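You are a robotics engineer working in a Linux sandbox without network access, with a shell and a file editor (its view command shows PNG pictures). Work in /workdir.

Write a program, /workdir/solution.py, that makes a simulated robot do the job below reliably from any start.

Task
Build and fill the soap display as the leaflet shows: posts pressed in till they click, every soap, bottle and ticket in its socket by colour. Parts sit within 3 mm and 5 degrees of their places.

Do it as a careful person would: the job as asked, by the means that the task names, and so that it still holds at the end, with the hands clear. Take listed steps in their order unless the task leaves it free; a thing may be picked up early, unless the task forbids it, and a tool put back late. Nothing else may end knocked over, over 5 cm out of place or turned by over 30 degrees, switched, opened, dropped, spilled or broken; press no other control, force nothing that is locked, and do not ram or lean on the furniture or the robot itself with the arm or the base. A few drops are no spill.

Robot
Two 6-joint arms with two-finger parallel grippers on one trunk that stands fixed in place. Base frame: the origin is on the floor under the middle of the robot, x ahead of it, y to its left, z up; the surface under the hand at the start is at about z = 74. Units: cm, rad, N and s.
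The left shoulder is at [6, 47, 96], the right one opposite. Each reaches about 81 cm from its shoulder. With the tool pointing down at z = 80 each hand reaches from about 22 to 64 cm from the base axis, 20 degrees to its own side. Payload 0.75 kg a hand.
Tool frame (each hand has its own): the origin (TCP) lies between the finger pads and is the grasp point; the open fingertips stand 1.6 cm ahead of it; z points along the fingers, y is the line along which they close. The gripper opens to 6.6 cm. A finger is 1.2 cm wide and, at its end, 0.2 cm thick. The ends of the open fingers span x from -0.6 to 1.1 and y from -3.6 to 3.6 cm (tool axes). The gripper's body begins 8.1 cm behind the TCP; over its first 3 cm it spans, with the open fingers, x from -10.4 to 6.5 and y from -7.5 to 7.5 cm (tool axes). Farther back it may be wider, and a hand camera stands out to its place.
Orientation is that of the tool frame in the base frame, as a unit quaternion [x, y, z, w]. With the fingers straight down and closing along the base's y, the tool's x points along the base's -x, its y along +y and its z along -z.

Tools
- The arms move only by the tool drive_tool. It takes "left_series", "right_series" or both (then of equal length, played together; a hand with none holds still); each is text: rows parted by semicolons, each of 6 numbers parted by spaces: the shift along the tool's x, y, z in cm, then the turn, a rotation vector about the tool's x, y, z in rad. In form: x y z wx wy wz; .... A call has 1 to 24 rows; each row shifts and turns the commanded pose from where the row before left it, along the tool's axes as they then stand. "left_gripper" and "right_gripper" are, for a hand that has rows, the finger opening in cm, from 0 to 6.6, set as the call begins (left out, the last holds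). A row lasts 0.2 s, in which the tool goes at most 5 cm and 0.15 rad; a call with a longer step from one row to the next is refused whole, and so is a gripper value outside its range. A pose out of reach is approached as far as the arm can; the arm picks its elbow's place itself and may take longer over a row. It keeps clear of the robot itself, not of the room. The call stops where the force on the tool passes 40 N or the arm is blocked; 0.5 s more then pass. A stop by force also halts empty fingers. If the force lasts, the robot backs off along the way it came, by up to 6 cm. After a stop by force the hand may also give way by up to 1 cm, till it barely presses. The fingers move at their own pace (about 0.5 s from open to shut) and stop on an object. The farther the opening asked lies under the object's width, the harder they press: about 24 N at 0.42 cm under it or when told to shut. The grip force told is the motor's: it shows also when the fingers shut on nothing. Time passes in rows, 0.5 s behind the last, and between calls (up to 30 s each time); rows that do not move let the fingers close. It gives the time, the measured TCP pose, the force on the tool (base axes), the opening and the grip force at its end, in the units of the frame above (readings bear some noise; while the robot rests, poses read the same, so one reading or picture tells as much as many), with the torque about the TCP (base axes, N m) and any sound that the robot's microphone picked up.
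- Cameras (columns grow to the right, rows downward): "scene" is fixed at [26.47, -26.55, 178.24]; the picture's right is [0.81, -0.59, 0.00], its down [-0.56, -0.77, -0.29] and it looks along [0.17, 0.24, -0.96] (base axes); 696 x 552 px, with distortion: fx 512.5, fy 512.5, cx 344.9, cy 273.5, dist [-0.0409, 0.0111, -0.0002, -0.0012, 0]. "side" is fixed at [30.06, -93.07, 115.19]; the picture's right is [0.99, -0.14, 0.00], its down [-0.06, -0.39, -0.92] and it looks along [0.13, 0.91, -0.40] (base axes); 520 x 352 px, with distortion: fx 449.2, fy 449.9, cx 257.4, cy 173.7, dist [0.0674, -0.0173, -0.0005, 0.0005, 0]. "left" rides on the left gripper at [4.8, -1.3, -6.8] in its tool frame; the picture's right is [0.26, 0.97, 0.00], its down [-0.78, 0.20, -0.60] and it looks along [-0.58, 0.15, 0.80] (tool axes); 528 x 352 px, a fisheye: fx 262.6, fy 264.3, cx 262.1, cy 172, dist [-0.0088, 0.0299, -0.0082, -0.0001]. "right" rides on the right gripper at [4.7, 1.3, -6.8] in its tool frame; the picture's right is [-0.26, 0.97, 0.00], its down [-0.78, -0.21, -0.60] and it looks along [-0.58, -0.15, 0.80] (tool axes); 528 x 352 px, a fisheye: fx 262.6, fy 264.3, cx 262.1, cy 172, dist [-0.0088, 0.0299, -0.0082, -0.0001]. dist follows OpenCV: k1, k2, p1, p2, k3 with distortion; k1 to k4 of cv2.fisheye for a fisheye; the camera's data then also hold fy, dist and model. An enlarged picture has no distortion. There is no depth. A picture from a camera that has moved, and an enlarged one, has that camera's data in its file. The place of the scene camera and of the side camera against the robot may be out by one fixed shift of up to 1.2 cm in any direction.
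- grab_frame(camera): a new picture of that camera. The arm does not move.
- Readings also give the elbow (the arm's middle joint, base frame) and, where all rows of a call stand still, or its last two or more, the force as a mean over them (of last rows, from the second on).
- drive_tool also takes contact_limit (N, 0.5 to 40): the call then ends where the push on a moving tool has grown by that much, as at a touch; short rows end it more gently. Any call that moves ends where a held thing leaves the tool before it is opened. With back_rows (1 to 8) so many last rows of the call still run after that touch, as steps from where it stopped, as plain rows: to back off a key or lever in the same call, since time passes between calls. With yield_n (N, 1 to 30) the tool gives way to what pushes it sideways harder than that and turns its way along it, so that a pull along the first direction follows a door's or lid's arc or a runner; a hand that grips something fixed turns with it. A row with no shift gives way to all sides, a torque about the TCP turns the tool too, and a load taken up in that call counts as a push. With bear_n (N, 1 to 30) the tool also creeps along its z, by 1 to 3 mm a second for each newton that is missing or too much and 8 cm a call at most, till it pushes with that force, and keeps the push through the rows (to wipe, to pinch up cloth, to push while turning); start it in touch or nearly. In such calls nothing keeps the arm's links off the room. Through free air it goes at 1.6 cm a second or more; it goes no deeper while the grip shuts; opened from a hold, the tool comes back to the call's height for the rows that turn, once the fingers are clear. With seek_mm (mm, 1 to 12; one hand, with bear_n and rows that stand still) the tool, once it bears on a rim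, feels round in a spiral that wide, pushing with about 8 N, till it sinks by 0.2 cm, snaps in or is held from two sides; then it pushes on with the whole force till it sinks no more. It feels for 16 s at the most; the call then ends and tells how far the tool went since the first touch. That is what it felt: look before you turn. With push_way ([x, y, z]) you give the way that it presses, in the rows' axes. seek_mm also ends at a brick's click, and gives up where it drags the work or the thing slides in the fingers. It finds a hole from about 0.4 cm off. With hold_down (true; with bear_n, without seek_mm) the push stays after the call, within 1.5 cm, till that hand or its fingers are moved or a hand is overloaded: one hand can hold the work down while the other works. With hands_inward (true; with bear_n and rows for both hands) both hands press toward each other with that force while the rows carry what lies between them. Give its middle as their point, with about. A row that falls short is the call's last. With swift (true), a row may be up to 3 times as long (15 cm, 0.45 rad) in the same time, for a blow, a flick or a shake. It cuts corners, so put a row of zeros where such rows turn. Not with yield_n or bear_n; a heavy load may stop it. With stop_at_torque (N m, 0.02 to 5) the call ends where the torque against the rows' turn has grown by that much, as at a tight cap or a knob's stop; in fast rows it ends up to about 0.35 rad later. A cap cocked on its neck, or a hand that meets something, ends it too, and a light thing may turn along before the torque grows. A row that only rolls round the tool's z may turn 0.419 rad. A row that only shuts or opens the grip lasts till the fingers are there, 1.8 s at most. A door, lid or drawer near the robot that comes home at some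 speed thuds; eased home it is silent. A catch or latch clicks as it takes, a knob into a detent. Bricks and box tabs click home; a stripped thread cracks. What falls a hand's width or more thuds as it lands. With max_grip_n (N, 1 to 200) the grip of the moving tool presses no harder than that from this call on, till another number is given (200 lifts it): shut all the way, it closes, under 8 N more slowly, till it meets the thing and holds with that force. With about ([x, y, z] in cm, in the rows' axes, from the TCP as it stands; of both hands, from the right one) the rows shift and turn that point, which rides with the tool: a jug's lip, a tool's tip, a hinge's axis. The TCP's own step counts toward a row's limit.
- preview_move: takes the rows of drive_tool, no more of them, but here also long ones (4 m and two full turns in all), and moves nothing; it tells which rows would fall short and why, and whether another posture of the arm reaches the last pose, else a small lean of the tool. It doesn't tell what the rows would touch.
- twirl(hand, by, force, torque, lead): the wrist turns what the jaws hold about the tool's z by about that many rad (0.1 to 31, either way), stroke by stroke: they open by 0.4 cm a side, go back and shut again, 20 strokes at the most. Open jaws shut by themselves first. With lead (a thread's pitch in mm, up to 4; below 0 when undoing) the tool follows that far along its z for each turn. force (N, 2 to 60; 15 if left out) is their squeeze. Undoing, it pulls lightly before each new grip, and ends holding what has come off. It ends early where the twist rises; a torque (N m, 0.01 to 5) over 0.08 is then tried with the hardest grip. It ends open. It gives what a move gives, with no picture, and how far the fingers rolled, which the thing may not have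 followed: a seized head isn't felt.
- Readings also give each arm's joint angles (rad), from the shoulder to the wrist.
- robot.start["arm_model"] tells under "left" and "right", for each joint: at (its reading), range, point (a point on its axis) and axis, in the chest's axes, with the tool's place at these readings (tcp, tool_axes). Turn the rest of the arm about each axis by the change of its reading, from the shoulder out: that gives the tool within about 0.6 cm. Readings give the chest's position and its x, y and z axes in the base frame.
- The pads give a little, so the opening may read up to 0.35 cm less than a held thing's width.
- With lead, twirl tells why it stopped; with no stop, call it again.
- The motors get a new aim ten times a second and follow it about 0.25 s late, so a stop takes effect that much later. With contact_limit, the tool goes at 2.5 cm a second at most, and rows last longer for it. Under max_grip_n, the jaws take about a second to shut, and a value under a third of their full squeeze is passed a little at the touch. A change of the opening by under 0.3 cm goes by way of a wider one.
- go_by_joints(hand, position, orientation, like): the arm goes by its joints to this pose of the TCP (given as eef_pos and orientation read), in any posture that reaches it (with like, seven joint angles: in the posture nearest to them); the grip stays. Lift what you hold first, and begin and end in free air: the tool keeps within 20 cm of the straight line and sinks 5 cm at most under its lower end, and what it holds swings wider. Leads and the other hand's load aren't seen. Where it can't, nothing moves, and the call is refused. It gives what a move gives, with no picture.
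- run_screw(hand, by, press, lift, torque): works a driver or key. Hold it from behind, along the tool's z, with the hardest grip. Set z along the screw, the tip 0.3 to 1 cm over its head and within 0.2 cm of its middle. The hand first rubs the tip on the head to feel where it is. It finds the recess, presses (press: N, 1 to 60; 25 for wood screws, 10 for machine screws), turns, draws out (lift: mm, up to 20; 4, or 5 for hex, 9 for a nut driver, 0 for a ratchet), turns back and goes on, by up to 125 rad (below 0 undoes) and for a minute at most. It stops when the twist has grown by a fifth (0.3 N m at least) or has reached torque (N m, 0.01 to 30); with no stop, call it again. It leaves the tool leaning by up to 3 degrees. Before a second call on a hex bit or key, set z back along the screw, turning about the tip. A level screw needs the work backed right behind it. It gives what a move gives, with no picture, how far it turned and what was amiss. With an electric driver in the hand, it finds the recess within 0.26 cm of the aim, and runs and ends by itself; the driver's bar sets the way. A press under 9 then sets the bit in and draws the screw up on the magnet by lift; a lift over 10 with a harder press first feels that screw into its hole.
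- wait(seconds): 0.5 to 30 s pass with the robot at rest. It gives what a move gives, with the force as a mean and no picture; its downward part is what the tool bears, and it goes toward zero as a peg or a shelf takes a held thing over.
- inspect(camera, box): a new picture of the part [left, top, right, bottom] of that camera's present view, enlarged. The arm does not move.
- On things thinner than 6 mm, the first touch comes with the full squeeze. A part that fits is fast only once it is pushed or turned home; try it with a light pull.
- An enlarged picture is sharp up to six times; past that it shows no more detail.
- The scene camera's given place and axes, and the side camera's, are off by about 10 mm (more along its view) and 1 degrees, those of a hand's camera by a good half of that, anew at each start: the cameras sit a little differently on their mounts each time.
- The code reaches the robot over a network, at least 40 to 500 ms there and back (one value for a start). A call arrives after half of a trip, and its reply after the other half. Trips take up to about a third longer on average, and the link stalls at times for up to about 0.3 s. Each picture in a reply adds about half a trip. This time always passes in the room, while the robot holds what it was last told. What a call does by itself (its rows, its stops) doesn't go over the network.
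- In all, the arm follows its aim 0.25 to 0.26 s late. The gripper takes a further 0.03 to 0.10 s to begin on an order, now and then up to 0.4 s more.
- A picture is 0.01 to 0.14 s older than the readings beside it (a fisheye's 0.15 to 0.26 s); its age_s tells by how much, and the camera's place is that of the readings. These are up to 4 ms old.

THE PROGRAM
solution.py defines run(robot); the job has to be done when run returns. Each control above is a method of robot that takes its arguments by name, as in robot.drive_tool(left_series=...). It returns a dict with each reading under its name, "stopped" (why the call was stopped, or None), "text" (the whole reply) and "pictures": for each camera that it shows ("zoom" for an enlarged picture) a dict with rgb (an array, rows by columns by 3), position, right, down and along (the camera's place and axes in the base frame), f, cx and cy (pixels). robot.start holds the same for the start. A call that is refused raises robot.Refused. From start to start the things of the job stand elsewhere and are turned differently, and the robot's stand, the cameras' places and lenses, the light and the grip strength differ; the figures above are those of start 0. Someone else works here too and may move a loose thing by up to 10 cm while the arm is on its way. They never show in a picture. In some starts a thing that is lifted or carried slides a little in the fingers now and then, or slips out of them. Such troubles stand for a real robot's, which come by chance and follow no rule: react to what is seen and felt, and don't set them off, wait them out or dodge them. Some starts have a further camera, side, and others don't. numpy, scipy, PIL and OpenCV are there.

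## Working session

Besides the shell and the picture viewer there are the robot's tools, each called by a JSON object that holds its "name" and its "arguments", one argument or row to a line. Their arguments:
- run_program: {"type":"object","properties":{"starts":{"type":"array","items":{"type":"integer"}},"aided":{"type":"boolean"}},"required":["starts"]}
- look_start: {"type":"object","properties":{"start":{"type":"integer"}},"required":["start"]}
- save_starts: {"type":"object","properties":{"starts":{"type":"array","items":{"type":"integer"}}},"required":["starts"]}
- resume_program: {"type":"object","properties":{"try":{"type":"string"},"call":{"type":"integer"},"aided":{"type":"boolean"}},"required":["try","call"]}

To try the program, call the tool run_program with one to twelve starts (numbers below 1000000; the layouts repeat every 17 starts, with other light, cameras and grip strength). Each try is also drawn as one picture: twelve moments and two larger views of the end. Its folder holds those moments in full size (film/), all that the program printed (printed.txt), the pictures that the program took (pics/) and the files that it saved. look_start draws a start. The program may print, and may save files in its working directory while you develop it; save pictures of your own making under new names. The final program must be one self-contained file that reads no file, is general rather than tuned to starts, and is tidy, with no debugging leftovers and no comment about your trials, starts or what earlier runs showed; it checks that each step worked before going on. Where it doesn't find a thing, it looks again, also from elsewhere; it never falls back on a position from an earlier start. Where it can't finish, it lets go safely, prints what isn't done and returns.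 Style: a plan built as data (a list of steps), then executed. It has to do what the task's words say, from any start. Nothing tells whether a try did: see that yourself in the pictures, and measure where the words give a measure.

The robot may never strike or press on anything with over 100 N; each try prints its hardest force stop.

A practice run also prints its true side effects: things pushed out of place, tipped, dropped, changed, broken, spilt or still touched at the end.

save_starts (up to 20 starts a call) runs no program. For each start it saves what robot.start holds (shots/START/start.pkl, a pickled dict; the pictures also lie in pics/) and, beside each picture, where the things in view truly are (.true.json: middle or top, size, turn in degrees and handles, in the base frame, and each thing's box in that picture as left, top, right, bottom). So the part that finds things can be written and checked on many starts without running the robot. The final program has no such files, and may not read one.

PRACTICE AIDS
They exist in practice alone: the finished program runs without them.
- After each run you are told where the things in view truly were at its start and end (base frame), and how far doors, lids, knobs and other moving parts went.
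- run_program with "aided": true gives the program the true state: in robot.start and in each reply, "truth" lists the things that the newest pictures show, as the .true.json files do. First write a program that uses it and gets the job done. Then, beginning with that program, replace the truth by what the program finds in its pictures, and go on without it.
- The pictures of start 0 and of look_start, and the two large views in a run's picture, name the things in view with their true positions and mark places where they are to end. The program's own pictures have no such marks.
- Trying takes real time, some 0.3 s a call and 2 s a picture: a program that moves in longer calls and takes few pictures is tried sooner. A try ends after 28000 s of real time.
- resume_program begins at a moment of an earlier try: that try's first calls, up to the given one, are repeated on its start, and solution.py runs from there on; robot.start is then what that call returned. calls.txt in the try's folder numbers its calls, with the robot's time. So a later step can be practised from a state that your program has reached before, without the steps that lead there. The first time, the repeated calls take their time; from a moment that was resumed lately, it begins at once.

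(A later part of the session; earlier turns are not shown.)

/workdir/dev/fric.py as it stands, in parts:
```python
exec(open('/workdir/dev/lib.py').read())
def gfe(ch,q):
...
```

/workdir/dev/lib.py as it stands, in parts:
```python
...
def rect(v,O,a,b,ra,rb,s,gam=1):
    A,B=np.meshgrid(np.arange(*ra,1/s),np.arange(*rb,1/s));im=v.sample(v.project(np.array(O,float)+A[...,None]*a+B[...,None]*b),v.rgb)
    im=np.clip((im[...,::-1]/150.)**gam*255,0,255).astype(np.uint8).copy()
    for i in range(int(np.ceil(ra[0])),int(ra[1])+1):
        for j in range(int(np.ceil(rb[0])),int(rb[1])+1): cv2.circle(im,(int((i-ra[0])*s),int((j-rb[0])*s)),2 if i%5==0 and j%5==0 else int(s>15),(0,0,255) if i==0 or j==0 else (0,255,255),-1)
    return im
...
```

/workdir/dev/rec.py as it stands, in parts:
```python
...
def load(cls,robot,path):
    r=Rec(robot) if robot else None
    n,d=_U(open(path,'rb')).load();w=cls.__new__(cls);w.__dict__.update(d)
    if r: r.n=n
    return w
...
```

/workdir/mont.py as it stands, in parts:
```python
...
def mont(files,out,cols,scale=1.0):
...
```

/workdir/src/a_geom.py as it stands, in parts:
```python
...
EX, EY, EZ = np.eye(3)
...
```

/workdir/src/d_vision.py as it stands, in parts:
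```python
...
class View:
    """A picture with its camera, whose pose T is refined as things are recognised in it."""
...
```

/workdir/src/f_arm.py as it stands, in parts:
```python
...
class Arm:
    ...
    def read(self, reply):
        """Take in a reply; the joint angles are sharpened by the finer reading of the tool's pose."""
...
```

```bash
cd /workdir && cat src/g_plan.py src/h_bench.py src/i_work.py src/j_handle.py
```

```text
# ---------------------------------------------------------------- choosing grips and paths

PAD = np.array([0, 0, 1.1])  # where the fingers touch, in the tool's frame
Grip = namedtuple("Grip", "T width cost")  # the tool's pose in the part's frame
Stance = namedtuple("Stance", "cost hold q")  # hold: the grip's T, turned by one of the part's symmetries

# for each kind: the axis along which the fingers close, the width there, the places to touch and a cost
HOLDS = {
    "base": [(EY, 3.92, [(x, -6.24, -0.35) for x in COLUMNS], 0)],
    "support": [(EY, 5.2, [(x, 0, z) for x in (-0.45, 0.45) for z in (3.0, 3.8, 4.6)], 0),
                (EX, 1.2, [(0, 0, 3.5), (0, 0, 4.7)], 0.5)],
    "shelf": [(EY, 5.2, [(0, 0, 0.9), (0, 0, 1.2)], 0)],
    "post": [(EX, 1.6, [(0, y, z) for y in (-0.3, 0.3) for z in (10.5, 12, 14)], 0),
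             (EY, 1.4, [(x, 0, z) for x in (-0.3, 0.3) for z in (10.5, 12, 14)], 0)],
    "header": [(EY, 0.6, [(0, 0, 4.8), (0, 0, 5.7)], 0)],
    "bottle": [(EX, 3.2, [(0, 0, 4.4), (0, 0, 5.6)], 0)],
    "soap": [(EX, 4.0, [(0, 0, 4.6), (0, 0, 5.5)], 0), (EY, 2.6, [(0, 0, 4.6), (0, 0, 5.5)], 0)],
    "ticket": [(EX, 3.3, [(0, 0, 2.2), (0, 0, 2.7)], 0), (EY, 0.5, [(0, 0, 2.2), (0, 0, 2.7)], 0)],
}
LIFT, BACK_OFF = 4.0, 5.0
SPREAD_TO_TAKE, SPREAD_TO_LEAVE = 1.5, 0.6


def grips_for(kind):
    grips, own = [], stacked(Thing(kind, None, np.eye(4)).boxes())
    for axis, width, points, cost in HOLDS[kind]:
        for point, sign, angle in itertools.product(points, (1, -1), np.radians(np.arange(0, 360, 10))):
            y, z = sign * axis, rot(axis * angle) @ -EZ
            R = np.c_[np.cross(y, z), y, z]
            grips.append(Grip(pose(point - R @ PAD, R), width, cost + 0.1 * (point[2] - points[0][2])))
    grips = Grip(*map(np.array, zip(*grips)))
    palm, halves = stacked(PALM_BOXES + [CAMERA_BOX])
    free = clearance(grips.T[:, None] @ palm, halves, own) > 0.4
    return Grip(*(column[free] for column in grips))


def symmetries(kind):
    turns = pose(R=about_z(np.arange(0, 6.2, {"bottle": math.pi / 9, "base": 2 * math.pi}.get(kind, math.pi))))
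    return np.vstack([turns, turns @ pose(5.5 * EZ, UPTURNED)]) if kind == "support" else turns


def backed_off(T, by=BACK_OFF):
    return T @ pose(-by * EZ)


def effort(chain, T):
    """The strain of working at tool poses, with room to lift and to back off, and the better posture for each."""
    q = chain.postures(T)
    cost = chain.strain(q)
    for other in (shifted(T, LIFT * EZ), backed_off(T)):
        beside = chain.postures(other)
        cost = cost + 0.3 * chain.strain(beside) + np.where(np.abs(beside - q).max(-1) < 0.9, 0, np.inf)
    better = cost.argmin(-1)[..., None]
    return np.take_along_axis(cost, better, -1)[..., 0], np.take_along_axis(q, better[..., None], -2)[..., 0, :]


def crowding(T, openings, obstacles):
    """The cost of the hand's nearness to obstacles at tool poses and on its ways in and out."""
    cost = np.zeros(len(T))
    for opening in np.unique(openings):
        fingers, palm = finger_boxes(min(opening, 6.6)), PALM_BOXES + [CAMERA_BOX]
        for (local, halves), least, ample in ((stacked(palm), 0.3, 2.0), (stacked(fingers), 0.1, 0.7)):
            room = np.where((openings == opening) & np.isfinite(cost), ample, 0)
            for at in (T, backed_off(T), shifted(T, LIFT * EZ), backed_off(T, 2)):
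                open_ = room > least
                if open_.any():
                    room[open_] = np.minimum(room[open_], clearance(at[open_, None] @ local, halves, obstacles, ample))
            cost += np.where(openings == opening, np.where(room > least, 2 * excess(room, ample, least), np.inf), 0)
    return cost


def stances(arm, kind, T, grips, spread_, obstacles):
    """For each grip, the best way in which an arm can hold a part that lies at T."""
    holds = symmetries(kind)[:, None] @ grips.T
    cost, q = effort(arm.chain, T @ holds)
    ok = np.isfinite(cost) & ((T @ holds)[..., 2, 2] < 0.2)
    cost[~ok] = np.inf
    cost[ok] += crowding(T @ holds[ok], np.broadcast_to(grips.width + spread_, ok.shape)[ok], obstacles)
    ok = np.isfinite(cost)
    if ok.any():
        room = clearance(arm.chain.frames(q[ok])[1][:, None] @ FOREARM_BOX[0], FOREARM_BOX[1], obstacles)
        cost[ok] += np.where(room > 1.0, excess(room, 3.0, 1.5), np.inf)
    best, each = cost.argmin(0), np.arange(cost.shape[1])
    return Stance(cost[best, each], holds[best, each], q[best, each])


def pick_row(table, index):
    return type(table)(*(column[index] for column in table))


class Router:
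    """Finds joint-space ways for an arm, and what it holds, round obstacles."""

    SWEEP = np.array([70, 70, 50, 25, 25, 14])  # cm that the arm's parts move for a rad of each joint

    def __init__(self, arm, obstacles, margin):
        self.chain, self.obstacles, self.margin = arm.chain, obstacles, margin
        fingers = [box((-1.7, 1.3), (-arm.opening / 2 - 1.6, arm.opening / 2 + 1.6), (-1.5, 1.6)),
                   box((-3.3, 2.3), (-arm.opening / 2 - 2.8, arm.opening / 2 + 2.8), (-8.1, -1.5))]
        self.local, halves = stacked(fingers + PALM_BOXES + [CAMERA_BOX] + (arm.held.boxes(arm.in_hand) if arm.held else []))
        self.halves = np.vstack([UPPER_ARM_BOX[1], FOREARM_BOX[1], halves])

    def room(self, q):
        upper, fore, tool = (frame[:, None] for frame in self.chain.frames(q))
        poses = np.concatenate([upper @ UPPER_ARM_BOX[0], fore @ FOREARM_BOX[0], tool @ self.local], 1)
        return clearance(poses, self.halves, self.obstacles, self.margin + 0.1)

    def clear(self, a, b):
        q = np.linspace(a, b, 3 + int(norm((b - a) * self.SWEEP) / 1.5))
        tcp = self.chain.forward(q)[:, :3, 3]
        if np.linalg.norm(tcp - np.linspace(tcp[0], tcp[-1], len(q)), axis=1).max() > 16 or \
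                tcp[:, 2].min() < min(tcp[0, 2], tcp[-1, 2]) - 3.5:
            return False
        needed = np.full(len(q), self.margin)
        for end, room in self.ends:
            needed = np.minimum(needed, room - 0.2 + 0.1 * np.linalg.norm((q - end) * self.SWEEP, axis=1))
        return all(np.all(self.room(q[first::3]) >= needed[first::3]) for first in range(3))

    def stops(self, start, goal, count, random):
        """Postures to pass through: above and behind both ends, and between them."""
        ends = np.array([start, goal])[random.integers(2, size=count)]
        T = self.chain.forward(ends)
        T = shifted(T, random.uniform(0, 20, (count, 1)) * EZ - random.uniform(0, 12, (count, 1)) * T[:, :3, 2]
                    + random.uniform(0, 0.25, (count, 1)) * (self.chain.root[:3, 3] - T[:, :3, 3]) * [1, 1, 0])
        near = np.array([self.chain.nearest(*pair) for pair in zip(T, ends)])
        between = near + random.uniform(0, 1, (count, 1)) * (near[::-1] - near) + random.normal(size=(count, 6)) * 8 / self.SWEEP
        q = np.vstack([near, between])
        q = q[(self.chain.room(q) > 0.08) & (np.abs(q[:, 4]) > 0.15)]
        return q[self.room(q) > self.margin] if len(q) else q

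    def route(self, start, goal):
        """The postures of a short way: the shortest path through random stops, its legs checked only when used."""
        self.ends = list(zip((start, goal), self.room(np.array([start, goal]))))
        if self.clear(start, goal):
            return [goal]
        for count in (30, 120):
            nodes = np.vstack([start, goal, self.stops(start, goal, count, np.random.default_rng(count))])
            lengths = np.linalg.norm((nodes[:, None] - nodes) * self.SWEEP, axis=2) + 20
            checked = set()
            for _ in range(12 * count):
                distance, before = dijkstra(lengths, indices=0, return_predecessors=True)
                if np.isinf(distance[1]):
                    break
                path = [1]
                while path[0]:
                    path.insert(0, before[path[0]])
                for leg in zip(path, path[1:]):
                    if leg not in checked and not self.clear(*nodes[list(leg)]):
                        lengths[leg] = lengths[leg[::-1]] = np.inf
                        break
                    checked.add(leg)
                else:
                    return list(nodes[path[1:]])
        return None


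# ---------------------------------------------------------------- what is known of the bench

COLOURS = ["pink", "yellow", "green", "blue", "purple"]  # the leaflet's order, from the left
IN_HOLDER = TABLE + 0.4

# what to look for, large things first: kind, paint, and how it is laid out
INVENTORY = ([("leaflet", "white", rot(-0.53 * EX), TABLE + 1), ("base", "wood", UPRIGHT, TABLE),
              ("shelf", "wood", UPRIGHT, TABLE), ("header", "teal", UPRIGHT, IN_HOLDER)]
             + [("support", "wood", ON_SIDE, TABLE)] * 2
             + [("soap", colour, UPRIGHT, TABLE) for colour in COLOURS]
             + [("bottle", colour, UPRIGHT, TABLE) for colour in ("orange", "orange", "white", "white")]
             + [("post", "white", ON_FACE, TABLE)] * 2 + [("rack", "dark", UPRIGHT, TABLE)]
             + [("ticket", colour, UPRIGHT, IN_HOLDER) for colour in COLOURS])


def on_its_level(thing, shift, turn):
    """The covariance of a thing that may lie somewhat shifted and turned, but neither higher nor tilted."""
    return spread([shift, shift, 0.02], [0.002, 0.002, turn], pose(thing.middle()), thing.T[:3, 3])


class FixedCamera:
    def __init__(self, robot, name):
        self.robot, self.name = robot, name
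        self.whole = View(robot.start["pictures"][name])

    def picture(self, box_=None):
        if box_ is None:
            view = View(self.robot.grab_frame(camera=self.name)["pictures"][self.name], self.whole.grey)
        else:
            box_ = [int(v) for v in np.clip(box_, 0, np.tile(self.whole.size, 2))]
            view = View(self.robot.inspect(camera=self.name, box=box_)["pictures"]["zoom"], self.whole.grey)
        view.T = self.whole.T
        return view

    def close_up(self, points):
        """An enlarged picture round some points, or None where they are out of view."""
        pixels = self.whole.project(points)
        if self.whole.shows(pixels).mean() < 0.5:
            return None
        middle, size = (pixels.max(0) + pixels.min(0)) / 2, self.whole.size
        half = size / 2 * np.clip(((np.ptp(pixels, axis=0) + 16) / size).max(), 1 / 6, 1)
        middle = np.clip(middle, half, size - half)
        return self.picture(np.r_[middle - half, middle + half])

    def overview(self, areas):
        """The whole view, sharpened in some areas (x range, y range) of the table."""
        corners = [apply(T, CORNERS * half) for T, half in (box(x, y, (TABLE, TABLE)) for x, y in areas)]
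        return Overview([view for view in [self.picture(), *map(self.close_up, corners)] if view])


class Bench:
    def __init__(self, robot):
        self.scene = FixedCamera(robot, "scene")
        self.side = FixedCamera(robot, "side") if "side" in robot.start["pictures"] else None
        self.things, self.clutter, self.seated = [], [], {}

    def all(self, kind):
        return [thing for thing in self.things if thing.kind == kind]

    def lookalikes(self, thing):
        return [other for other in self.things
                if other is not thing and (other.kind == "leaflet" or set(other.paints) & set(thing.paints))]

    def survey(self):
        """Find everything, and the scene camera's true height and tilt."""
        top = self.scene.overview(itertools.product(((22, 46), (46, 70)), ((-48, -16), (-16, 16), (16, 48))))
        self.things = []
        for kind, paint, R, level in INVENTORY:
            thing = Thing(kind, paint)
            where = top.seen & ~top.covered(self.lookalikes(thing))
            if kind == "ticket":
                where &= top.covered(self.all("rack"), 2.5)
            found = top.match(thing, [(R, level)], where & ((top.x < 82) | (kind == "leaflet")))
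            if not found or found[0][0] < 0.15:
                raise Trouble(f"the {thing} is not to be seen")
            thing.T = found[0][1]
            self.things.append(thing)
            if kind == "base":
                self.base = thing
                self.level_camera(top)
        header, = self.all("header")
        free = {thing: on_its_level(thing, 0.5, 0.08) for thing in self.things}
        free.update({top: spread([0.01, 0.01, 1], [0.02, 0.02, 1e-4]), self.things[0]: spread(1.5, 0.1)})
        Fit([top], self.things, free, self.things, reaches=(9, 5, 3))
        self.things.append(Thing("stand", "dark", shifted(header.T, (TABLE - IN_HOLDER) * EZ)))
        straight_down = pose(self.scene.whole.T[:3, 3], np.c_[-EY, -EX, -EZ])
        self.scene.whole.T, self.scene.whole.grey = top.T @ inv(straight_down) @ self.scene.whole.T, top.grey
        self.top = top
        corners = np.vstack([thing.corners() for thing in self.things[1:]])
        self.near_edge, self.left_edge = corners[:, 0].min(), corners[:, 1].max()
        self.clutter = top.clutter(top.seen & ~top.covered(self.things, 1.5) & (top.x > self.near_edge)
                                   & (top.x < 78) & (top.y < self.left_edge))
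        for thing in self.all("post"):
            self.tell_ends(thing, self.scene.close_up(thing.corners()), on_its_level(thing, 0.4, 0.04))

    def tell_ends(self, thing, view, covariance):
        """Fit a thing as it was found and turned end for end, and keep the better fit."""
        fits = []
        for thing.T in (thing.T, turned(thing.T, math.pi * EZ, (thing.corners().max(0) + thing.corners().min(0)) / 2)):
            search(thing, covariance, contours([view], [thing], self.things))
            fits.append((Fit([view], [thing], {thing: covariance}, self.things).support(thing)[0], thing.T))
        thing.T = max(fits, key=lambda fit: fit[0])[1]
        log("ends", thing, [round(float(f[0]), 2) for f in fits], thing.T[:3, 2])

    def level_camera(self, top):
        """Take the camera's height from the size in which it shows the base."""
        self.tell_ends(self.base, top, spread([0.6, 0.6, 2], [0.01, 0.01, 0.05]))
        rise = (TABLE + 2.2 - self.base.T[2, 3]) * EZ
        top.T, self.base.T = shifted(top.T, rise), pose(self.base.T[:3, 3] + rise, about_z(heading(self.base.T[:3, 0])))

    def obstacles(self, but=()):
        table = box((15, 120), (-150, 70), (TABLE - 20, TABLE - 0.15))
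        trunk = box((-15, 13), (-30, 30), (TABLE - 20, TABLE + 22))
        return [table, trunk] + self.clutter + [b for thing in self.things if thing not in but for b in thing.boxes()]

    def follow_base(self):
        for thing, T in self.seated.items():
            thing.T = self.base.T @ T


# ---------------------------------------------------------------- moving about and looking

class Worker:
    def __init__(self, robot):
        self.robot = robot
        self.arms = [Arm(robot, "left"), Arm(robot, "right")]
        self.bench = Bench(robot)

    def other(self, arm):
        return self.arms[arm is self.arms[0]]

    def travel(self, arm, q, margin=2.5):
        obstacles = stacked(self.bench.obstacles(but=[arm.held]) + self.other(arm).boxes())
        for least in (margin, 0.6 * margin, 0.3 * margin):
            route = Router(arm, obstacles, least).route(arm.q, q)
            if route:
                break
        else:
            raise Trouble(f"the {arm} finds no free way")
        for stop in route:
            arm.swing(stop)
            if arm.stopped:
                raise Trouble(f"the {arm} was stopped: {arm.stopped}")

    def park(self, *arms):
        for arm in arms or self.arms:
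            if np.abs(arm.q - arm.PARKED).max() > 0.1:
                self.travel(arm, arm.PARKED)

    def lookouts(self, arm, count):
        """Postures from which the hand's camera sees the parts, chosen to tell most about the arm's errors."""
        random, tries = np.random.default_rng(0), 1500
        marks = [thing.middle() for kind in ("base", "base", "shelf", "post", "rack") for thing in self.bench.all(kind)]
        turn = about_z(random.uniform(0, 7, tries))
        R = turn @ about_y(math.pi - random.uniform(0, 1.3, tries)) @ about_z(random.uniform(0, 7, tries)) @ arm.mount[:3, :3]
        eyes = np.array(marks)[random.integers(len(marks), size=tries)] - random.uniform(24, 34, (tries, 1)) * R[..., 2]
        T = (pose(eyes, R) @ inv(arm.mount))
        q = arm.chain.postures(T[(R[:, 2, 2] < -0.55) & (T[:, 2, 3] > TABLE + 15) & (T[:, 0, 3] > 27)]).reshape(-1, 6)
        q = q[(arm.chain.strain(q) < 2.5) & (q[:, 0] < 1.3)]
        q = q[Router(arm, stacked(self.bench.obstacles()), 6.0).room(q) > 6.0]
        seen = arm.camera(q, np.zeros(18))
        J = np.stack([gap(seen, arm.camera(q, 0.01 * step)) / SIGHTING / 0.01 for step in np.diag(ARM_ERRORS)], -1)
        known, told, chosen = np.eye(18), J.transpose(0, 2, 1) @ J, []
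        for _ in range(count):
            chosen.append(np.argmax(np.linalg.slogdet(known + told)[1]))
            known = known + told[chosen[-1]]
        return sorted(q[chosen], key=lambda posture: posture[3])

    def calibrate(self):
        """Picture the parts from many postures; adjust parts and cameras together; fit each arm's errors."""
        bench, shots = self.bench, {}
        marks = [thing for thing in bench.things if thing.kind in ("base", "shelf", "support", "header", "soap", "post")]

        def register(view, covariance):
            prior = view.T
            search(view, covariance, contours([view], marks, bench.things))
            return Fit([view], marks, {view: covariance}, bench.things, {view: prior}).support(view)

        def fit_arms():
            for arm_ in self.arms:
                own = [(q_, view.T) for view, (by, q_) in shots.items() if by is arm_ and view in good]
                if len(own) < 4:
                    raise Trouble(f"the camera of the {arm_} does not make out the parts")
                arm_.calibrate(*map(np.array, zip(*own)))

        for arm in self.arms:
            for q in self.lookouts(arm, 9):
                self.travel(arm, q, 5.0)
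                arm.grip(6.6)
                view = arm.view()
                shots[view] = arm, arm.q
            self.park(arm)
        for shift, turn in ((1.5, 0.05), (0.4, 0.015)):
            good = []
            for view, (arm, q) in shots.items():
                view.T = arm.chain.forward(q) @ arm.mount
                share, count = register(view, spread(shift, turn))
                log("reg", arm, share, count)
                if share > 0.5 and count > 80:
                    good.append(view)
            fit_arms()
        fixed = [bench.top]
        side = bench.side and bench.side.close_up(np.vstack([thing.corners() for thing in marks[:2]]))
        if side and register(side, spread(1.8, 0.02))[0] > 0.45:
            fixed.append(side)
        before = bench.top.T
        free = {view: spread(1, 0.03) for view in good + fixed}
        free.update({thing: on_its_level(thing, 0.2, 0.03) for thing in marks})
        fit = Fit(good + fixed, marks, free, bench.things, reaches=(5, 3))
        log("bundle", [round(float(fit.support(v)[0]), 2) for v in good + fixed], gap(before, bench.top.T))
        fit_arms()
        for view, (arm, q) in shots.items():
            log(arm, q, gap(arm.chain.forward(q) @ arm.mount, view.T))
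        bench.scene.whole.T = bench.top.T @ inv(before) @ bench.scene.whole.T
        if side in fixed:
            bench.side.whole.T = side.T
        else:
            bench.side = None


# ---------------------------------------------------------------- the leaflet's steps

Step = namedtuple("Step", "kind paint seat depth")  # seat: the part's place in the base's frame; depth: its socket's

PLAN = ([Step("support", "wood", (x, y, 0), 1.1) for x, y in SUPPORT_SLOTS]
        + [Step("shelf", "wood", (0, 2.6, 5.5), 1.1)]
        + [Step("post", "white", (x, y, 0), 1.2) for x, y in POST_HOLES]
        + [Step("header", "teal", (0, 6.6, 19.3), 2.2)]
        + [Step("bottle", paint, (x, 2.6, 6.1), 1.2) for x, paint in zip(BOTTLE_WELLS, ("orange", "white", "white", "orange"))]
        + [Step("soap", paint, (x, SOAP_ROW, -1.2), 1.2) for x, paint in zip(COLUMNS, COLOURS)]
        + [Step("ticket", paint, (x, TICKET_ROW, -1.2), 1.2) for x, paint in zip(COLUMNS, COLOURS)])

GRIPS = {kind: grips_for(kind) for kind in HOLDS}
Transfer = namedtuple("Transfer", "cost arm thing width take put")


class Handler(Worker):
    def transfers(self, thing, goal):
        obstacles, grips = stacked(self.bench.obstacles(but=[thing])), GRIPS[thing.kind]
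        for arm in self.arms:
            take = stances(arm, thing.kind, thing.T, grips, SPREAD_TO_TAKE, obstacles)
            put = stances(arm, thing.kind, goal, grips, SPREAD_TO_LEAVE, obstacles)
            cost = grips.cost + take.cost + put.cost
            best = cost.argmin()
            if np.isfinite(cost[best]):
                yield Transfer(cost[best], arm, thing, grips.width[best], pick_row(take, best), pick_row(put, best))

    def sight(self, arm, thing):
        view, covariance = arm.view(), on_its_level(thing, 0.4, 0.08)
        search(thing, covariance, contours([view], [thing], self.bench.things))
        fit = Fit([view], [thing], {thing: covariance, view: spread(0.07, 0.003)}, self.bench.things)
        snap(fit, [view], "sight")
        return fit.support(thing)

    def take(self, transfer):
        arm, thing, hold = transfer.arm, transfer.thing, transfer.take.hold
        self.park(self.other(arm))
        before = thing.T
        self.travel(arm, arm.chain.nearest(backed_off(thing.T @ hold), transfer.take.q))
        arm.move(backed_off(thing.T @ hold, 4), opening=transfer.width + SPREAD_TO_TAKE)
        log("sight", thing, self.sight(arm, thing), gap(before, thing.T))
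        T = thing.T @ hold
        arm.move(backed_off(T, 1.5), 1.0)
        log("near", gap(arm.tool(), backed_off(T, 1.5)))
        arm.move(T, 1.0)
        log("at", gap(arm.tool(), T))
        arm.settle(T, 0.25)
        arm.grip(0)
        log("shut", gap(arm.tool(), T), arm.opening)
        arm.held, arm.in_hand = thing, inv(transfer.put.hold)
        arm.move(shifted(T, LIFT * EZ), 1.0)

    def gauge(self, arm, step, shift=0.3, turn=0.1):
        bench, thing = self.bench, arm.held
        views = [arm.view()]
        thing.T = arm.tool() @ arm.in_hand
        points = np.vstack([thing.corners(), apply(bench.base.T, step.seat + 4 * CORNERS)])
        for camera in (bench.scene, bench.side):
            view = camera and camera.close_up(points)
            if view:
                view.hidden_by = arm.boxes() + self.other(arm).boxes()
                views.append(view)
        free = {view: spread(0.07, 0.002) for view in views}
        free[bench.base] = on_its_level(bench.base, 0.3, 0.02)
        free[thing] = spread([shift, 0.15, shift], [0.025, turn, 0.025], arm.tool() @ pose(PAD), thing.T[:3, 3])
        priors = {body: body.T for body in free}
        for body in (bench.base, thing):
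            search(body, free[body], contours(views, [body], bench.things))
        fit = Fit(views, [thing, bench.base], free, bench.things, priors)
        snap(fit, views, "gauge")
        bench.follow_base()
        was, arm.in_hand = arm.in_hand, inv(arm.tool()) @ thing.T
        log("gauge", [np.round(fit.support(thing, v), 2) for v in views], "moved", gap(np.eye(4), arm.in_hand @ inv(was)),
            "base", gap(priors[bench.base], bench.base.T)[[0, 1, 5]], "at", apply(inv(bench.base.T), thing.T[:3, 3]) - step.seat,
            "up", thing.T[:2, 2], "w", arm.opening)
        return fit
```

```bash
cd /workdir && cat dev/lib.py dev/rec.py dev/exp1.py dev/ed.py dev/lg build.sh mont.py; ls runs; tail -60 solution.py
```

```text
import glob,pickle,sys,os,json
for _f in sorted(glob.glob('/workdir/src/*.py')): exec(compile(open(_f).read(),_f,'exec'))
exec(compile(open('/workdir/dev/rec.py').read(),'rec','exec'))
def log(*a): print(*a)
sys.path.insert(0,'/workdir')
from mont import mont
np.set_printoptions(precision=3,suppress=True,linewidth=200)
def calls(run):
    f=open(glob.glob(f'/workdir/runs/*{run}')[0]+'/calls.pkl','rb');out=[]
    while True:
        try: out.append(pickle.load(f))
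        except Exception: return out
def pic(c,cam=None):
    p=c[2]['pictures'];p=dict(p[cam] if cam else list(p.values())[0])
    p['rgb']=cv2.imdecode(p['rgb'],1);return p
def show(p,level=150):
    i=(p['rgb'] if isinstance(p,dict) else p)[:,:,::-1].astype(float); return np.ascontiguousarray(np.clip(i*level/np.percentile(i,80),0,255).astype(np.uint8))
def chains(st):
    ch=pose(st['chest position'],np.array(st['chest axes']).T)
    return {s:Chain(st['arm_model'][s],ch) for s in('left','right')}
def readT(r,s): return pose(r[s+'_eef_pos'],Rotation.from_quat(r[s+'_orientation']).as_matrix())
def draw(fit,view,scale=1):
    im=cv2.resize(show(view.rgb),None,fx=scale,fy=scale,interpolation=cv2.INTER_CUBIC)
    for c in fit.contours:
        if c.view is view:
            for p,b in zip(view.project(apply(c.thing.T,c.points)),c.belief):
                cv2.circle(im,tuple((((p+.5)*scale-.5)*8).astype(int)),8,(0,255,0) if b>.4 else (0,0,255),-1,cv2.LINE_AA,3)
    return im
def truth_things(tr):
    out=[]
    for t in tr:
        n=t['name'].split();R=about_z(np.radians(t['yaw']));c=np.array(t['centre'])
        foot=c-[0,0,t['size'][2]/2]
        if n[-1]=='base': out.append(Thing('base','wood',pose(c+[0,0,1.1],R)))
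        elif n[-1]=='shelf': out.append(Thing('shelf','wood',pose(foot,R)))
        elif n[-1]=='board': out.append(Thing('header','teal',pose(foot,R)))
        elif n[-1]=='box': out.append(Thing('soap',n[0],pose(foot,R)))
        elif n[-1]=='ticket': out.append(Thing('ticket',n[0],pose(foot,R)))
    return out
def readq(ch,r,h):
    T=readT(r,h);q=np.array(r[h+'_joint angles'])[JOINTS]
    W=np.r_[[1/.006]*3,[1/.0006]*3];J=ch.jacobian(q)*W[:,None]
    return q+np.linalg.solve(J.T@J+np.eye(6)/.0004**2,J.T@(W*gap(ch.forward(q),T)))
def rect(v,O,a,b,ra,rb,s,gam=1):
    A,B=np.meshgrid(np.arange(*ra,1/s),np.arange(*rb,1/s));im=v.sample(v.project(np.array(O,float)+A[...,None]*a+B[...,None]*b),v.rgb)
    im=np.clip((im[...,::-1]/150.)**gam*255,0,255).astype(np.uint8).copy()
    for i in range(int(np.ceil(ra[0])),int(ra[1])+1):
        for j in range(int(np.ceil(rb[0])),int(rb[1])+1): cv2.circle(im,(int((i-ra[0])*s),int((j-rb[0])*s)),2 if i%5==0 and j%5==0 else int(s>15),(0,0,255) if i==0 or j==0 else (0,255,255),-1)
    return im
class Replay:
    """replays recorded calls in order (skipping those of other names)"""
    class Refused(Exception): pass
    def __init__(s,run):
        s.C=calls(run);s.i=0;s.start=s.dec(s.C[0][2])
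    def dec(s,r):
        r=dict(r)
        if r.get('pictures'): r['pictures']={c:dict(p,rgb=cv2.imdecode(p['rgb'],1)) for c,p in r['pictures'].items()}
        return r
    def __getattr__(s,name):
        def call(**k):
            s.i+=1
            while s.C[s.i][0]!=name: s.i+=1
            return s.dec(s.C[s.i][2])
        return call


# ---- development recorder
import pickle, time, builtins, traceback, sys, os
class Rec:
    def __init__(self, robot, n=0):
        global REC
        REC=self
        self._r=robot; self.start=robot.start; self.Refused=robot.Refused; self.truth=None
        self._f=open('calls.pkl','wb'); self.n=n; self.t=0; self._save('start',{},robot.start)
    def _save(self,name,k,r):
        r=dict(r)
        if r.get('pictures'):
            r['pictures']={c:dict(p,rgb=cv2.imencode('.png',p['rgb'],[cv2.IMWRITE_PNG_COMPRESSION,1])[1]) for c,p in r['pictures'].items()}
        pickle.dump((name,k,r),self._f); self._f.flush()
    def __getattr__(self,name):
        fn=getattr(self._r,name)
        def call(**k):
            r=fn(**k); self.n+=1; self.t=r.get('time',self.t); self._save(name,k,r); self.truth=r.get('truth',self.truth)
            if r.get('stopped') or r.get('sound') or r.get('sounds'): log('  !!',name,r.get('stopped'),r.get('sound'),r.get('sounds'))
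            return r
        return call
_logf=None;REC=None;_t0=time.time()
def log(*a):
    global _logf
    if _logf is None: _logf=open('log.txt','w')
    with np.printoptions(precision=3,suppress=True,linewidth=250):
        builtins.print('[%d %.0f]'%((REC.n,REC.t) if REC else (0,0)),*[round(float(x),3) if isinstance(x,float) else x for x in a],file=_logf,flush=True)
class _P(pickle.Pickler):
    def persistent_id(s,o):
        if isinstance(o,Rec): return ('robot',)
        if isinstance(o,Shape): return ('shape',[k for k,v in SHAPES.items() if v is o][0])
        if isinstance(o,type) and globals().get(o.__name__) is o and o.__module__==Rec.__module__: return ('class',o.__name__)
class _U(pickle.Unpickler):
    def persistent_load(s,i): return REC if i[0]=='robot' else SHAPES[i[1]] if i[0]=='shape' else globals()[i[1]]
def save(w,name=None):
    top=getattr(w.bench,'top',None)
    if top: top.maps={}
    with open('state_%s.pkl'%(name or REC.n),'wb') as f: _P(f).dump((REC.n,w.__dict__))
    log('saved',name)
def load(cls,robot,path):
    r=Rec(robot) if robot else None
    n,d=_U(open(path,'rb')).load();w=cls.__new__(cls);w.__dict__.update(d)
    if r: r.n=n
    return w
def show(p,level=150):
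    i=(p['rgb'] if isinstance(p,dict) else p)[:,:,::-1].astype(float); return np.ascontiguousarray(np.clip(i*level/np.percentile(i,80),0,255).astype(np.uint8))
def draw(fit,view,scale=1):
    im=cv2.resize(show(view.rgb),None,fx=scale,fy=scale,interpolation=cv2.INTER_CUBIC)
    for c in fit.contours:
        if c.view is view:
            for p,b in zip(view.project(apply(c.thing.T,c.points)),c.belief):
                cv2.circle(im,tuple((((p+.5)*scale-.5)*8).astype(int)),6,(0,255,0) if b>.4 else (0,0,255),-1,cv2.LINE_AA,3)
    return im
def snap(fit,views,name):
    os.makedirs('fit',exist_ok=True)
    for i,v in enumerate(views): cv2.imwrite('fit/%04d_%s_%d.jpg'%(REC.n,name,i),draw(fit,v))
def extra(a): return '|'.join(l for l in a.said.split('\n') if not l.startswith(('left','right','chest','time')))
def trial(w,s,reps):
    b=w.bench;goal=b.base.T@pose(s.seat)
    c=[x for x in b.all(s.kind) if x.paint==s.paint and x not in b.seated]
    y=min([y for x in c for y in w.transfers(x,goal)],key=lambda y:y.cost,default=None)
    if not y: log('no transfer',s);return
    a=y.arm;x=y.thing
    log('=====',s,apply(y.put.hold,PAD),y.put.hold[:3,2],y.put.hold[:3,0])
    w.take(y)
    w.travel(a,a.chain.nearest(shifted(goal,(s.depth+3)*EZ)@y.put.hold,y.put.q))
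    def at(h,off=(0,0)): return b.base.T@pose(np.array(s.seat)+[*off,s.depth+h])@inv(a.in_hand)
    def foot(): return (apply(inv(b.base.T),x.T[:3,3])-s.seat-[0,0,s.depth]).round(2)
    for rep in range(reps):
        a.move(at(1.2),1.);w.gauge(a,s);off=np.zeros(2)
        for i in range(10):
            a.glide([at(h,off) for h in(.7,.7,.45,.1,-.25,-.6)],rest=False);log('  peck',off,foot())
            if foot()[2]<-.22: break
            off=off-.7*foot()[:2]
    for h in np.arange(-1,-s.depth-(5 if s.kind=='post' else 1),-.5):
        a.glide([at(h+.25,off),at(h,off)],rest=False);log('  press',h,foot(),a.force,extra(a))
        if a.stopped or 'click' in a.said: break
    a.glide([a.tool()]);w.gauge(a,s)
    a.held=None;a.grip(y.width+1);a.move(backed_off(a.tool()),1.)
    b.seated[x]=pose(s.seat);b.follow_base();save(w)
    log([t for t in REC.truth if s.kind in t['name'].split()[-2:]])
def ed(f,*pairs):
    import glob
    p=glob.glob(f'/workdir/src/{f}*')[0] if '/' not in f else f
    s=open(p).read()
    for a,b in zip(pairs[::2],pairs[1::2]):
        if isinstance(a,tuple):
            i=s.index(a[0]);j=s.index(a[1],i) if a[1] else len(s);s=s[:i]+b+s[j:]
        else:
            assert s.count(a)==1,(s.count(a),a)
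            s=s.replace(a,b)
    open(p,'w').write(s)
#!/bin/bash
sed -E 's/array\(//g; s/np.float64\(//g; s/\)//g; s/ +/ /g; s/\[ /[/g; s/ \]/]/g; s/ ,/,/g; s/([ [-])0\./\1./g' /workdir/runs/*$1*/log.txt
#!/bin/bash
cd /workdir; cat src/*.py dev/rec.py ${1:-/tmp/e.py} > solution.py; python3 -c "import ast;ast.parse(open('solution.py').read())"
import cv2,sys,numpy as np
def mont(files,out,cols,scale=1.0):
    ims=[cv2.imread(f) if isinstance(f,str) else f for f in files]
    h=max(i.shape[0] for i in ims);w=max(i.shape[1] for i in ims)
    rows=(len(ims)+cols-1)//cols
    M=np.zeros((rows*h,cols*w,3),np.uint8)
    for k,i in enumerate(ims):
        M[k//cols*h:k//cols*h+i.shape[0],k%cols*w:k%cols*w+i.shape[1]]=i
    if scale!=1: M=cv2.resize(M,None,fx=scale,fy=scale,interpolation=cv2.INTER_AREA if scale<1 else cv2.INTER_CUBIC)
    cv2.imwrite(out,M)
if __name__=='__main__':
    mont(sys.argv[4:],sys.argv[1],int(sys.argv[2]),float(sys.argv[3]))
002_start1
003_start1
004_start0
004_start11
004_start16
004_start3
004_start6
004_start9
005_start9
006_start0
006_start16
006_start7
007_start0
008_start0
008_start7
009_start0
010_start0
010_start11
010_start7
010_start9
011_start0
011_start16
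011_start7
012_start16
013_start16
def save(w,name=None):
    top=getattr(w.bench,'top',None)
    if top: top.maps={}
    with open('state_%s.pkl'%(name or REC.n),'wb') as f: _P(f).dump((REC.n,w.__dict__))
    log('saved',name)
def load(cls,robot,path):
    r=Rec(robot) if robot else None
    n,d=_U(open(path,'rb')).load();w=cls.__new__(cls);w.__dict__.update(d)
    if r: r.n=n
    return w
def show(p,level=150):
    i=(p['rgb'] if isinstance(p,dict) else p)[:,:,::-1].astype(float); return np.ascontiguousarray(np.clip(i*level/np.percentile(i,80),0,255).astype(np.uint8))
def draw(fit,view,scale=1):
    im=cv2.resize(show(view.rgb),None,fx=scale,fy=scale,interpolation=cv2.INTER_CUBIC)
    for c in fit.contours:
        if c.view is view:
            for p,b in zip(view.project(apply(c.thing.T,c.points)),c.belief):
                cv2.circle(im,tuple((((p+.5)*scale-.5)*8).astype(int)),6,(0,255,0) if b>.4 else (0,0,255),-1,cv2.LINE_AA,3)
    return im
def snap(fit,views,name):
    os.makedirs('fit',exist_ok=True)
    for i,v in enumerate(views): cv2.imwrite('fit/%04d_%s_%d.jpg'%(REC.n,name,i),draw(fit,v))
def extra(a): return '|'.join(l for l in a.said.split('\n') if not l.startswith(('left','right','chest','time')))
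def trial(w,s,reps):
    b=w.bench;goal=b.base.T@pose(s.seat)
    c=[x for x in b.all(s.kind) if x.paint==s.paint and x not in b.seated]
    y=min([y for x in c for y in w.transfers(x,goal)],key=lambda y:y.cost,default=None)
    if not y: log('no transfer',s);return
    a=y.arm;x=y.thing
    log('=====',s,apply(y.put.hold,PAD),y.put.hold[:3,2],y.put.hold[:3,0])
    w.take(y)
    w.travel(a,a.chain.nearest(shifted(goal,(s.depth+3)*EZ)@y.put.hold,y.put.q))
    def at(h,off=(0,0)): return b.base.T@pose(np.array(s.seat)+[*off,s.depth+h])@inv(a.in_hand)
    def foot(): return (apply(inv(b.base.T),x.T[:3,3])-s.seat-[0,0,s.depth]).round(2)
    for rep in range(reps):
        a.move(at(1.2),1.);w.gauge(a,s);off=np.zeros(2)
        for i in range(10):
            a.glide([at(h,off) for h in(.7,.7,.45,.1,-.25,-.6)],rest=False);log('  peck',off,foot())
            if foot()[2]<-.22: break
            off=off-.7*foot()[:2]
    for h in np.arange(-1,-s.depth-(5 if s.kind=='post' else 1),-.5):
        a.glide([at(h+.25,off),at(h,off)],rest=False);log('  press',h,foot(),a.force,extra(a))
        if a.stopped or 'click' in a.said: break
    a.glide([a.tool()]);w.gauge(a,s)
    a.held=None;a.grip(y.width+1);a.move(backed_off(a.tool()),1.)
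    b.seated[x]=pose(s.seat);b.follow_base();save(w)
    log([t for t in REC.truth if s.kind in t['name'].split()[-2:]])
def run(robot):
    w=load(Handler,robot,'/workdir/runs/011_start16/state_cal.pkl');b=w.bench
    for s in PLAN[:6]: trial(w,s,2)
    g=GRIPS['base'];g=pick_row(g,g.T[:,2,2]<-.7);a=w.arms[1]
    st=stances(a,'base',b.base.T,g,1.5,stacked(b.obstacles(but=[b.base])));st=pick_row(st,st.cost.argmin());log(st)
    T=b.base.T@st.hold
    w.travel(a,a.chain.nearest(backed_off(T),st.q));a.move(backed_off(T,3),opening=5.4);a.move(backed_off(T,1),1.);a.move(T,1.);a.grip(0);log(gap(a.tool(),T),a.opening)
    for i in range(1,6):
        G=shifted(T,2*i*EX);a.glide(line(shifted(T,2*(i-1)*EX),G,.7),rest=False);log('drag',gap(a.tool(),G),a.force,a.opening)
    for i in range(1,4):
        H=turned(G,-.05*i*EZ,b.base.T[:3,3]+10*EX);a.glide([H,H],rest=False);log('turn',gap(a.tool(),H),a.force,a.opening)
    a.glide([a.tool()]);log('base by hand',gap(b.base.T,a.tool()@inv(st.hold)));a.grip(5.4);a.move(backed_off(a.tool()),1.)
    a.move(shifted(a.tool(),[-8,0,5]));b.scene.picture()
```

View /workdir/start0/pics/000_scene.png

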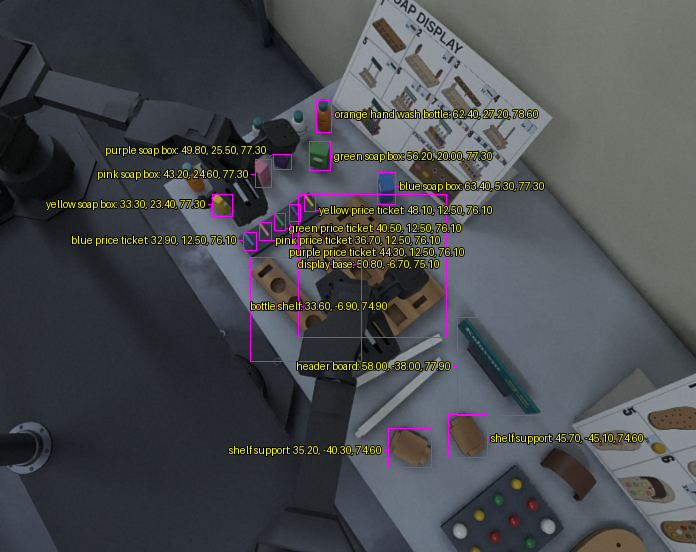

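```bash
cd /workdir && ls shots/0 shots/0/pics v | head -60; ls runs/013_start16 runs/013_start16/film; cat shots/0/pics/*scene*.true.json | head -c 2500
```

```text
shots/0:
pics
start.pkl

shots/0/pics:
000_left.json
000_left.png
000_left.true.json
000_right.json
000_right.png
000_right.true.json
000_scene.json
000_scene.png
000_scene.true.json
000_side.json
000_side.png
000_side.true.json

v:
a.png
b.png
c.png
runs/013_start16:
calls.pkl
calls.txt
film
film.png
fit
log.txt
pics
printed.txt
solution.py
state_113.pkl
state_140.pkl
state_167.pkl
state_202.pkl
state_236.pkl
state_265.pkl

runs/013_start16/film:
00_148s.png
01_165s.png
02_187s.png
03_221s.png
04_246s.png
05_277s.png
06_308s.png
07_344s.png
08_384s.png
09_450s.png
10_501s.png
11_502s.png
{"time_s": 0.0, "things": [{"name": "display base", "centre": [50.8, -6.7, 75.1], "size": [29.0, 16.4, 2.2], "yaw": -87.0, "tilt": 0, "foot_top_z": [74.0, 76.2], "box": [298, 194, 446, 337]}, {"name": "shelf support", "centre": [35.2, -40.3, 74.6], "size": [1.2, 5.2, 7.7], "yaw": 117.0, "tilt": 90, "foot_top_z": [74.0, 75.2], "box": [388, 428, 431, 467]}, {"name": "shelf support", "centre": [45.7, -45.1, 74.6], "size": [1.2, 5.2, 7.7], "yaw": 84.0, "tilt": 90, "foot_top_z": [74.0, 75.2], "box": [448, 414, 487, 457]}, {"name": "bottle shelf", "centre": [33.6, -6.9, 74.9], "size": [28.4, 5.2, 1.8], "yaw": 97.0, "tilt": 0, "foot_top_z": [74.0, 75.8], "box": [250, 257, 361, 361]}, {"name": "header board", "centre": [58.0, -38.0, 77.9], "size": [22.0, 0.6, 7.0], "yaw": -90.0, "tilt": 0, "foot_top_z": [74.4, 81.4], "box": [457, 317, 541, 415]}, {"name": "pink soap box", "centre": [43.2, 24.6, 77.3], "size": [4.0, 2.6, 6.6], "yaw": -72.0, "tilt": 0, "foot_top_z": [74.0, 80.6], "box": [255, 159, 271, 187]}, {"name": "pink price ticket",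 "centre": [36.7, 12.5, 76.1], "size": [3.3, 0.5, 3.4], "yaw": -90.0, "tilt": 0, "foot_top_z": [74.4, 77.8], "box": [259, 222, 271, 240]}, {"name": "yellow soap box", "centre": [33.3, 23.4, 77.3], "size": [4.0, 2.6, 6.6], "yaw": 20.0, "tilt": 0, "foot_top_z": [74.0, 80.6], "box": [212, 194, 232, 216]}, {"name": "yellow price ticket", "centre": [48.1, 12.5, 76.1], "size": [3.3, 0.5, 3.4], "yaw": -90.0, "tilt": 0, "foot_top_z": [74.4, 77.8], "box": [304, 194, 315, 211]}, {"name": "green soap box", "centre": [56.2, 20.0, 77.3], "size": [4.0, 2.6, 6.6], "yaw": 130.0, "tilt": 0, "foot_top_z": [74.0, 80.6], "box": [309, 141, 330, 170]}, {"name": "green price ticket", "centre": [40.5, 12.5, 76.1], "size": [3.3, 0.5, 3.4], "yaw": -90.0, "tilt": 0, "foot_top_z": [74.4, 77.8], "box": [274, 213, 285, 230]}, {"name": "blue soap box", "centre": [63.4, 5.3, 77.3], "size": [4.0, 2.6, 6.6], "yaw": -116.0, "tilt": 0, "foot_top_z": [74.0, 80.6], "box": [377, 172, 395, 204]}, {"name": "blue price ticket", "centre": [32.9, 12.5, 76.1], "size": [3.3, 0.5, 3.4], "yaw": -90.0, "tilt": 0, "foot_top_z": [74.4, 77.8], "box": [243, 232, 256, 250]}, {"name": "purple soap box", "centre": [49.8, 25.5, 77.3], "size": [4.0, 2.6, 6.6], "yaw": 37.0, "tilt": 0, "foot_top_z": [74.0, 80.6], "box": [273, 154, 291, 169]}, {"name": "purple price ticket", "centre": [44.3, 12.5, 76.1], "size": [3.3, 0.5, 3.4], "yaw": -90.0, "tilt": 0, "foot_top_z": [74.4, 77.8], "box": [289
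```

View /workdir/runs/013_start16/film.png

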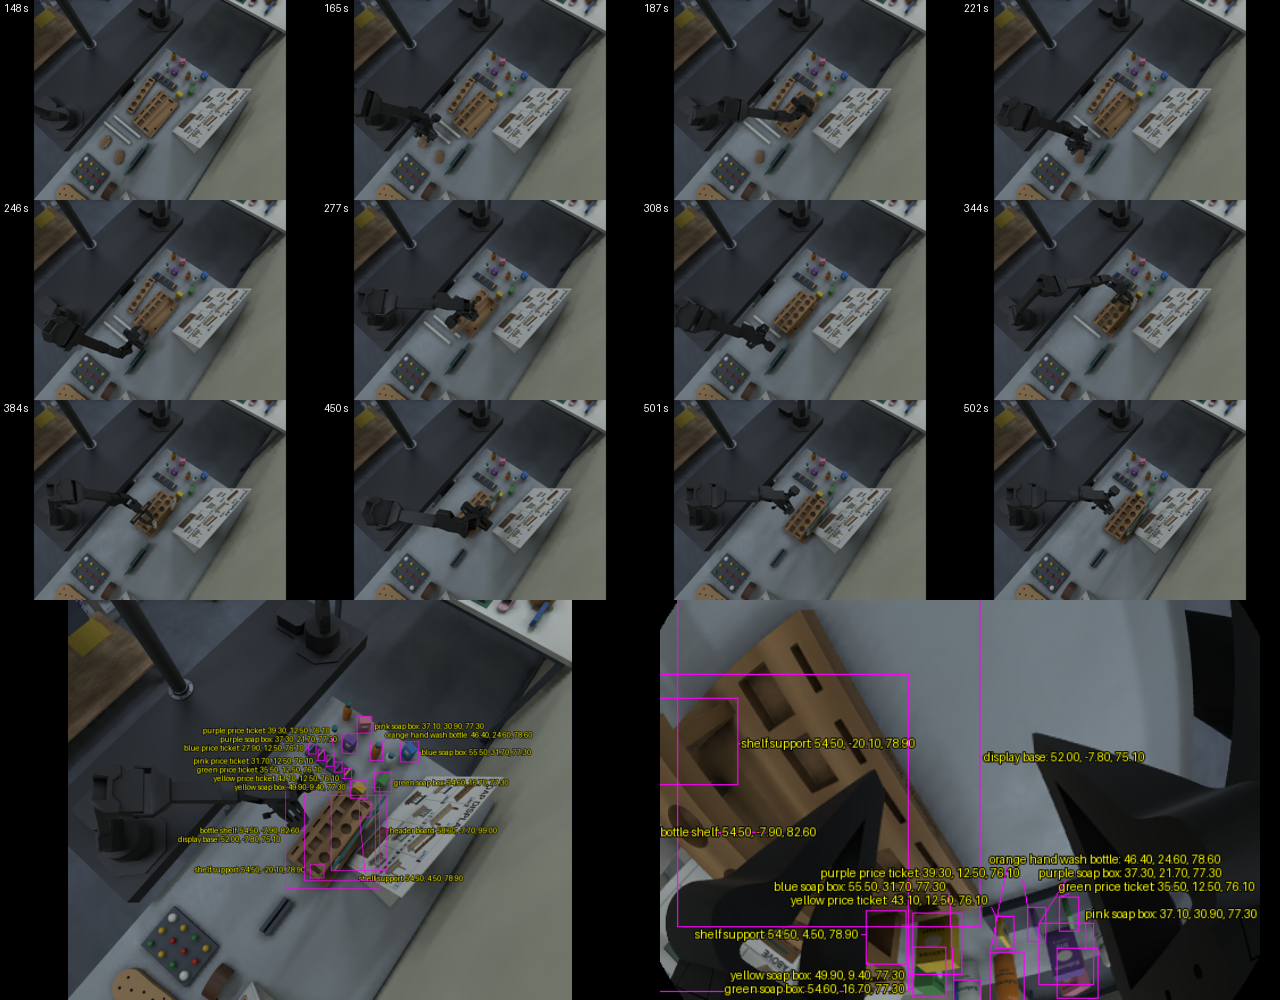

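```bash
cd /workdir && cat > /tmp/m.py <<'E'
exec(open('/workdir/dev/lib.py').read())
ims=[]
for s in range(17):
    st=pickle.load(open(f'shots/{s}/start.pkl','rb'))
    v=View(st['pictures']['scene'])
    im=rect(v,(0,0,75),-EY,-EX,(-45,60),(-90,-15),4.6,.7)
    cv2.putText(im,str(s),(10,30),0,1,(255,255,255),2);ims.append(im)
mont(ims,'v/a.png',4)
E
sed -i 's/for i in range(int(np.ceil(ra\[0\])),int(ra\[1\])+1):/for i in range(int(np.ceil(ra[0])),int(ra[1])+1):/' dev/lib.py
python3 - <<'E'
s=open('/workdir/dev/lib.py').read()
s=s.replace("for j in range(int(np.ceil(rb[0])),int(rb[1])+1): cv2.circle(","for j in range(int(np.ceil(rb[0])),int(rb[1])+1):\n            if s>8 or i%10==j%10==0: cv2.circle(")
open('/workdir/dev/lib.py','w').write(s)
E
python3 /tmp/m.py
```

```text
(no output)
```

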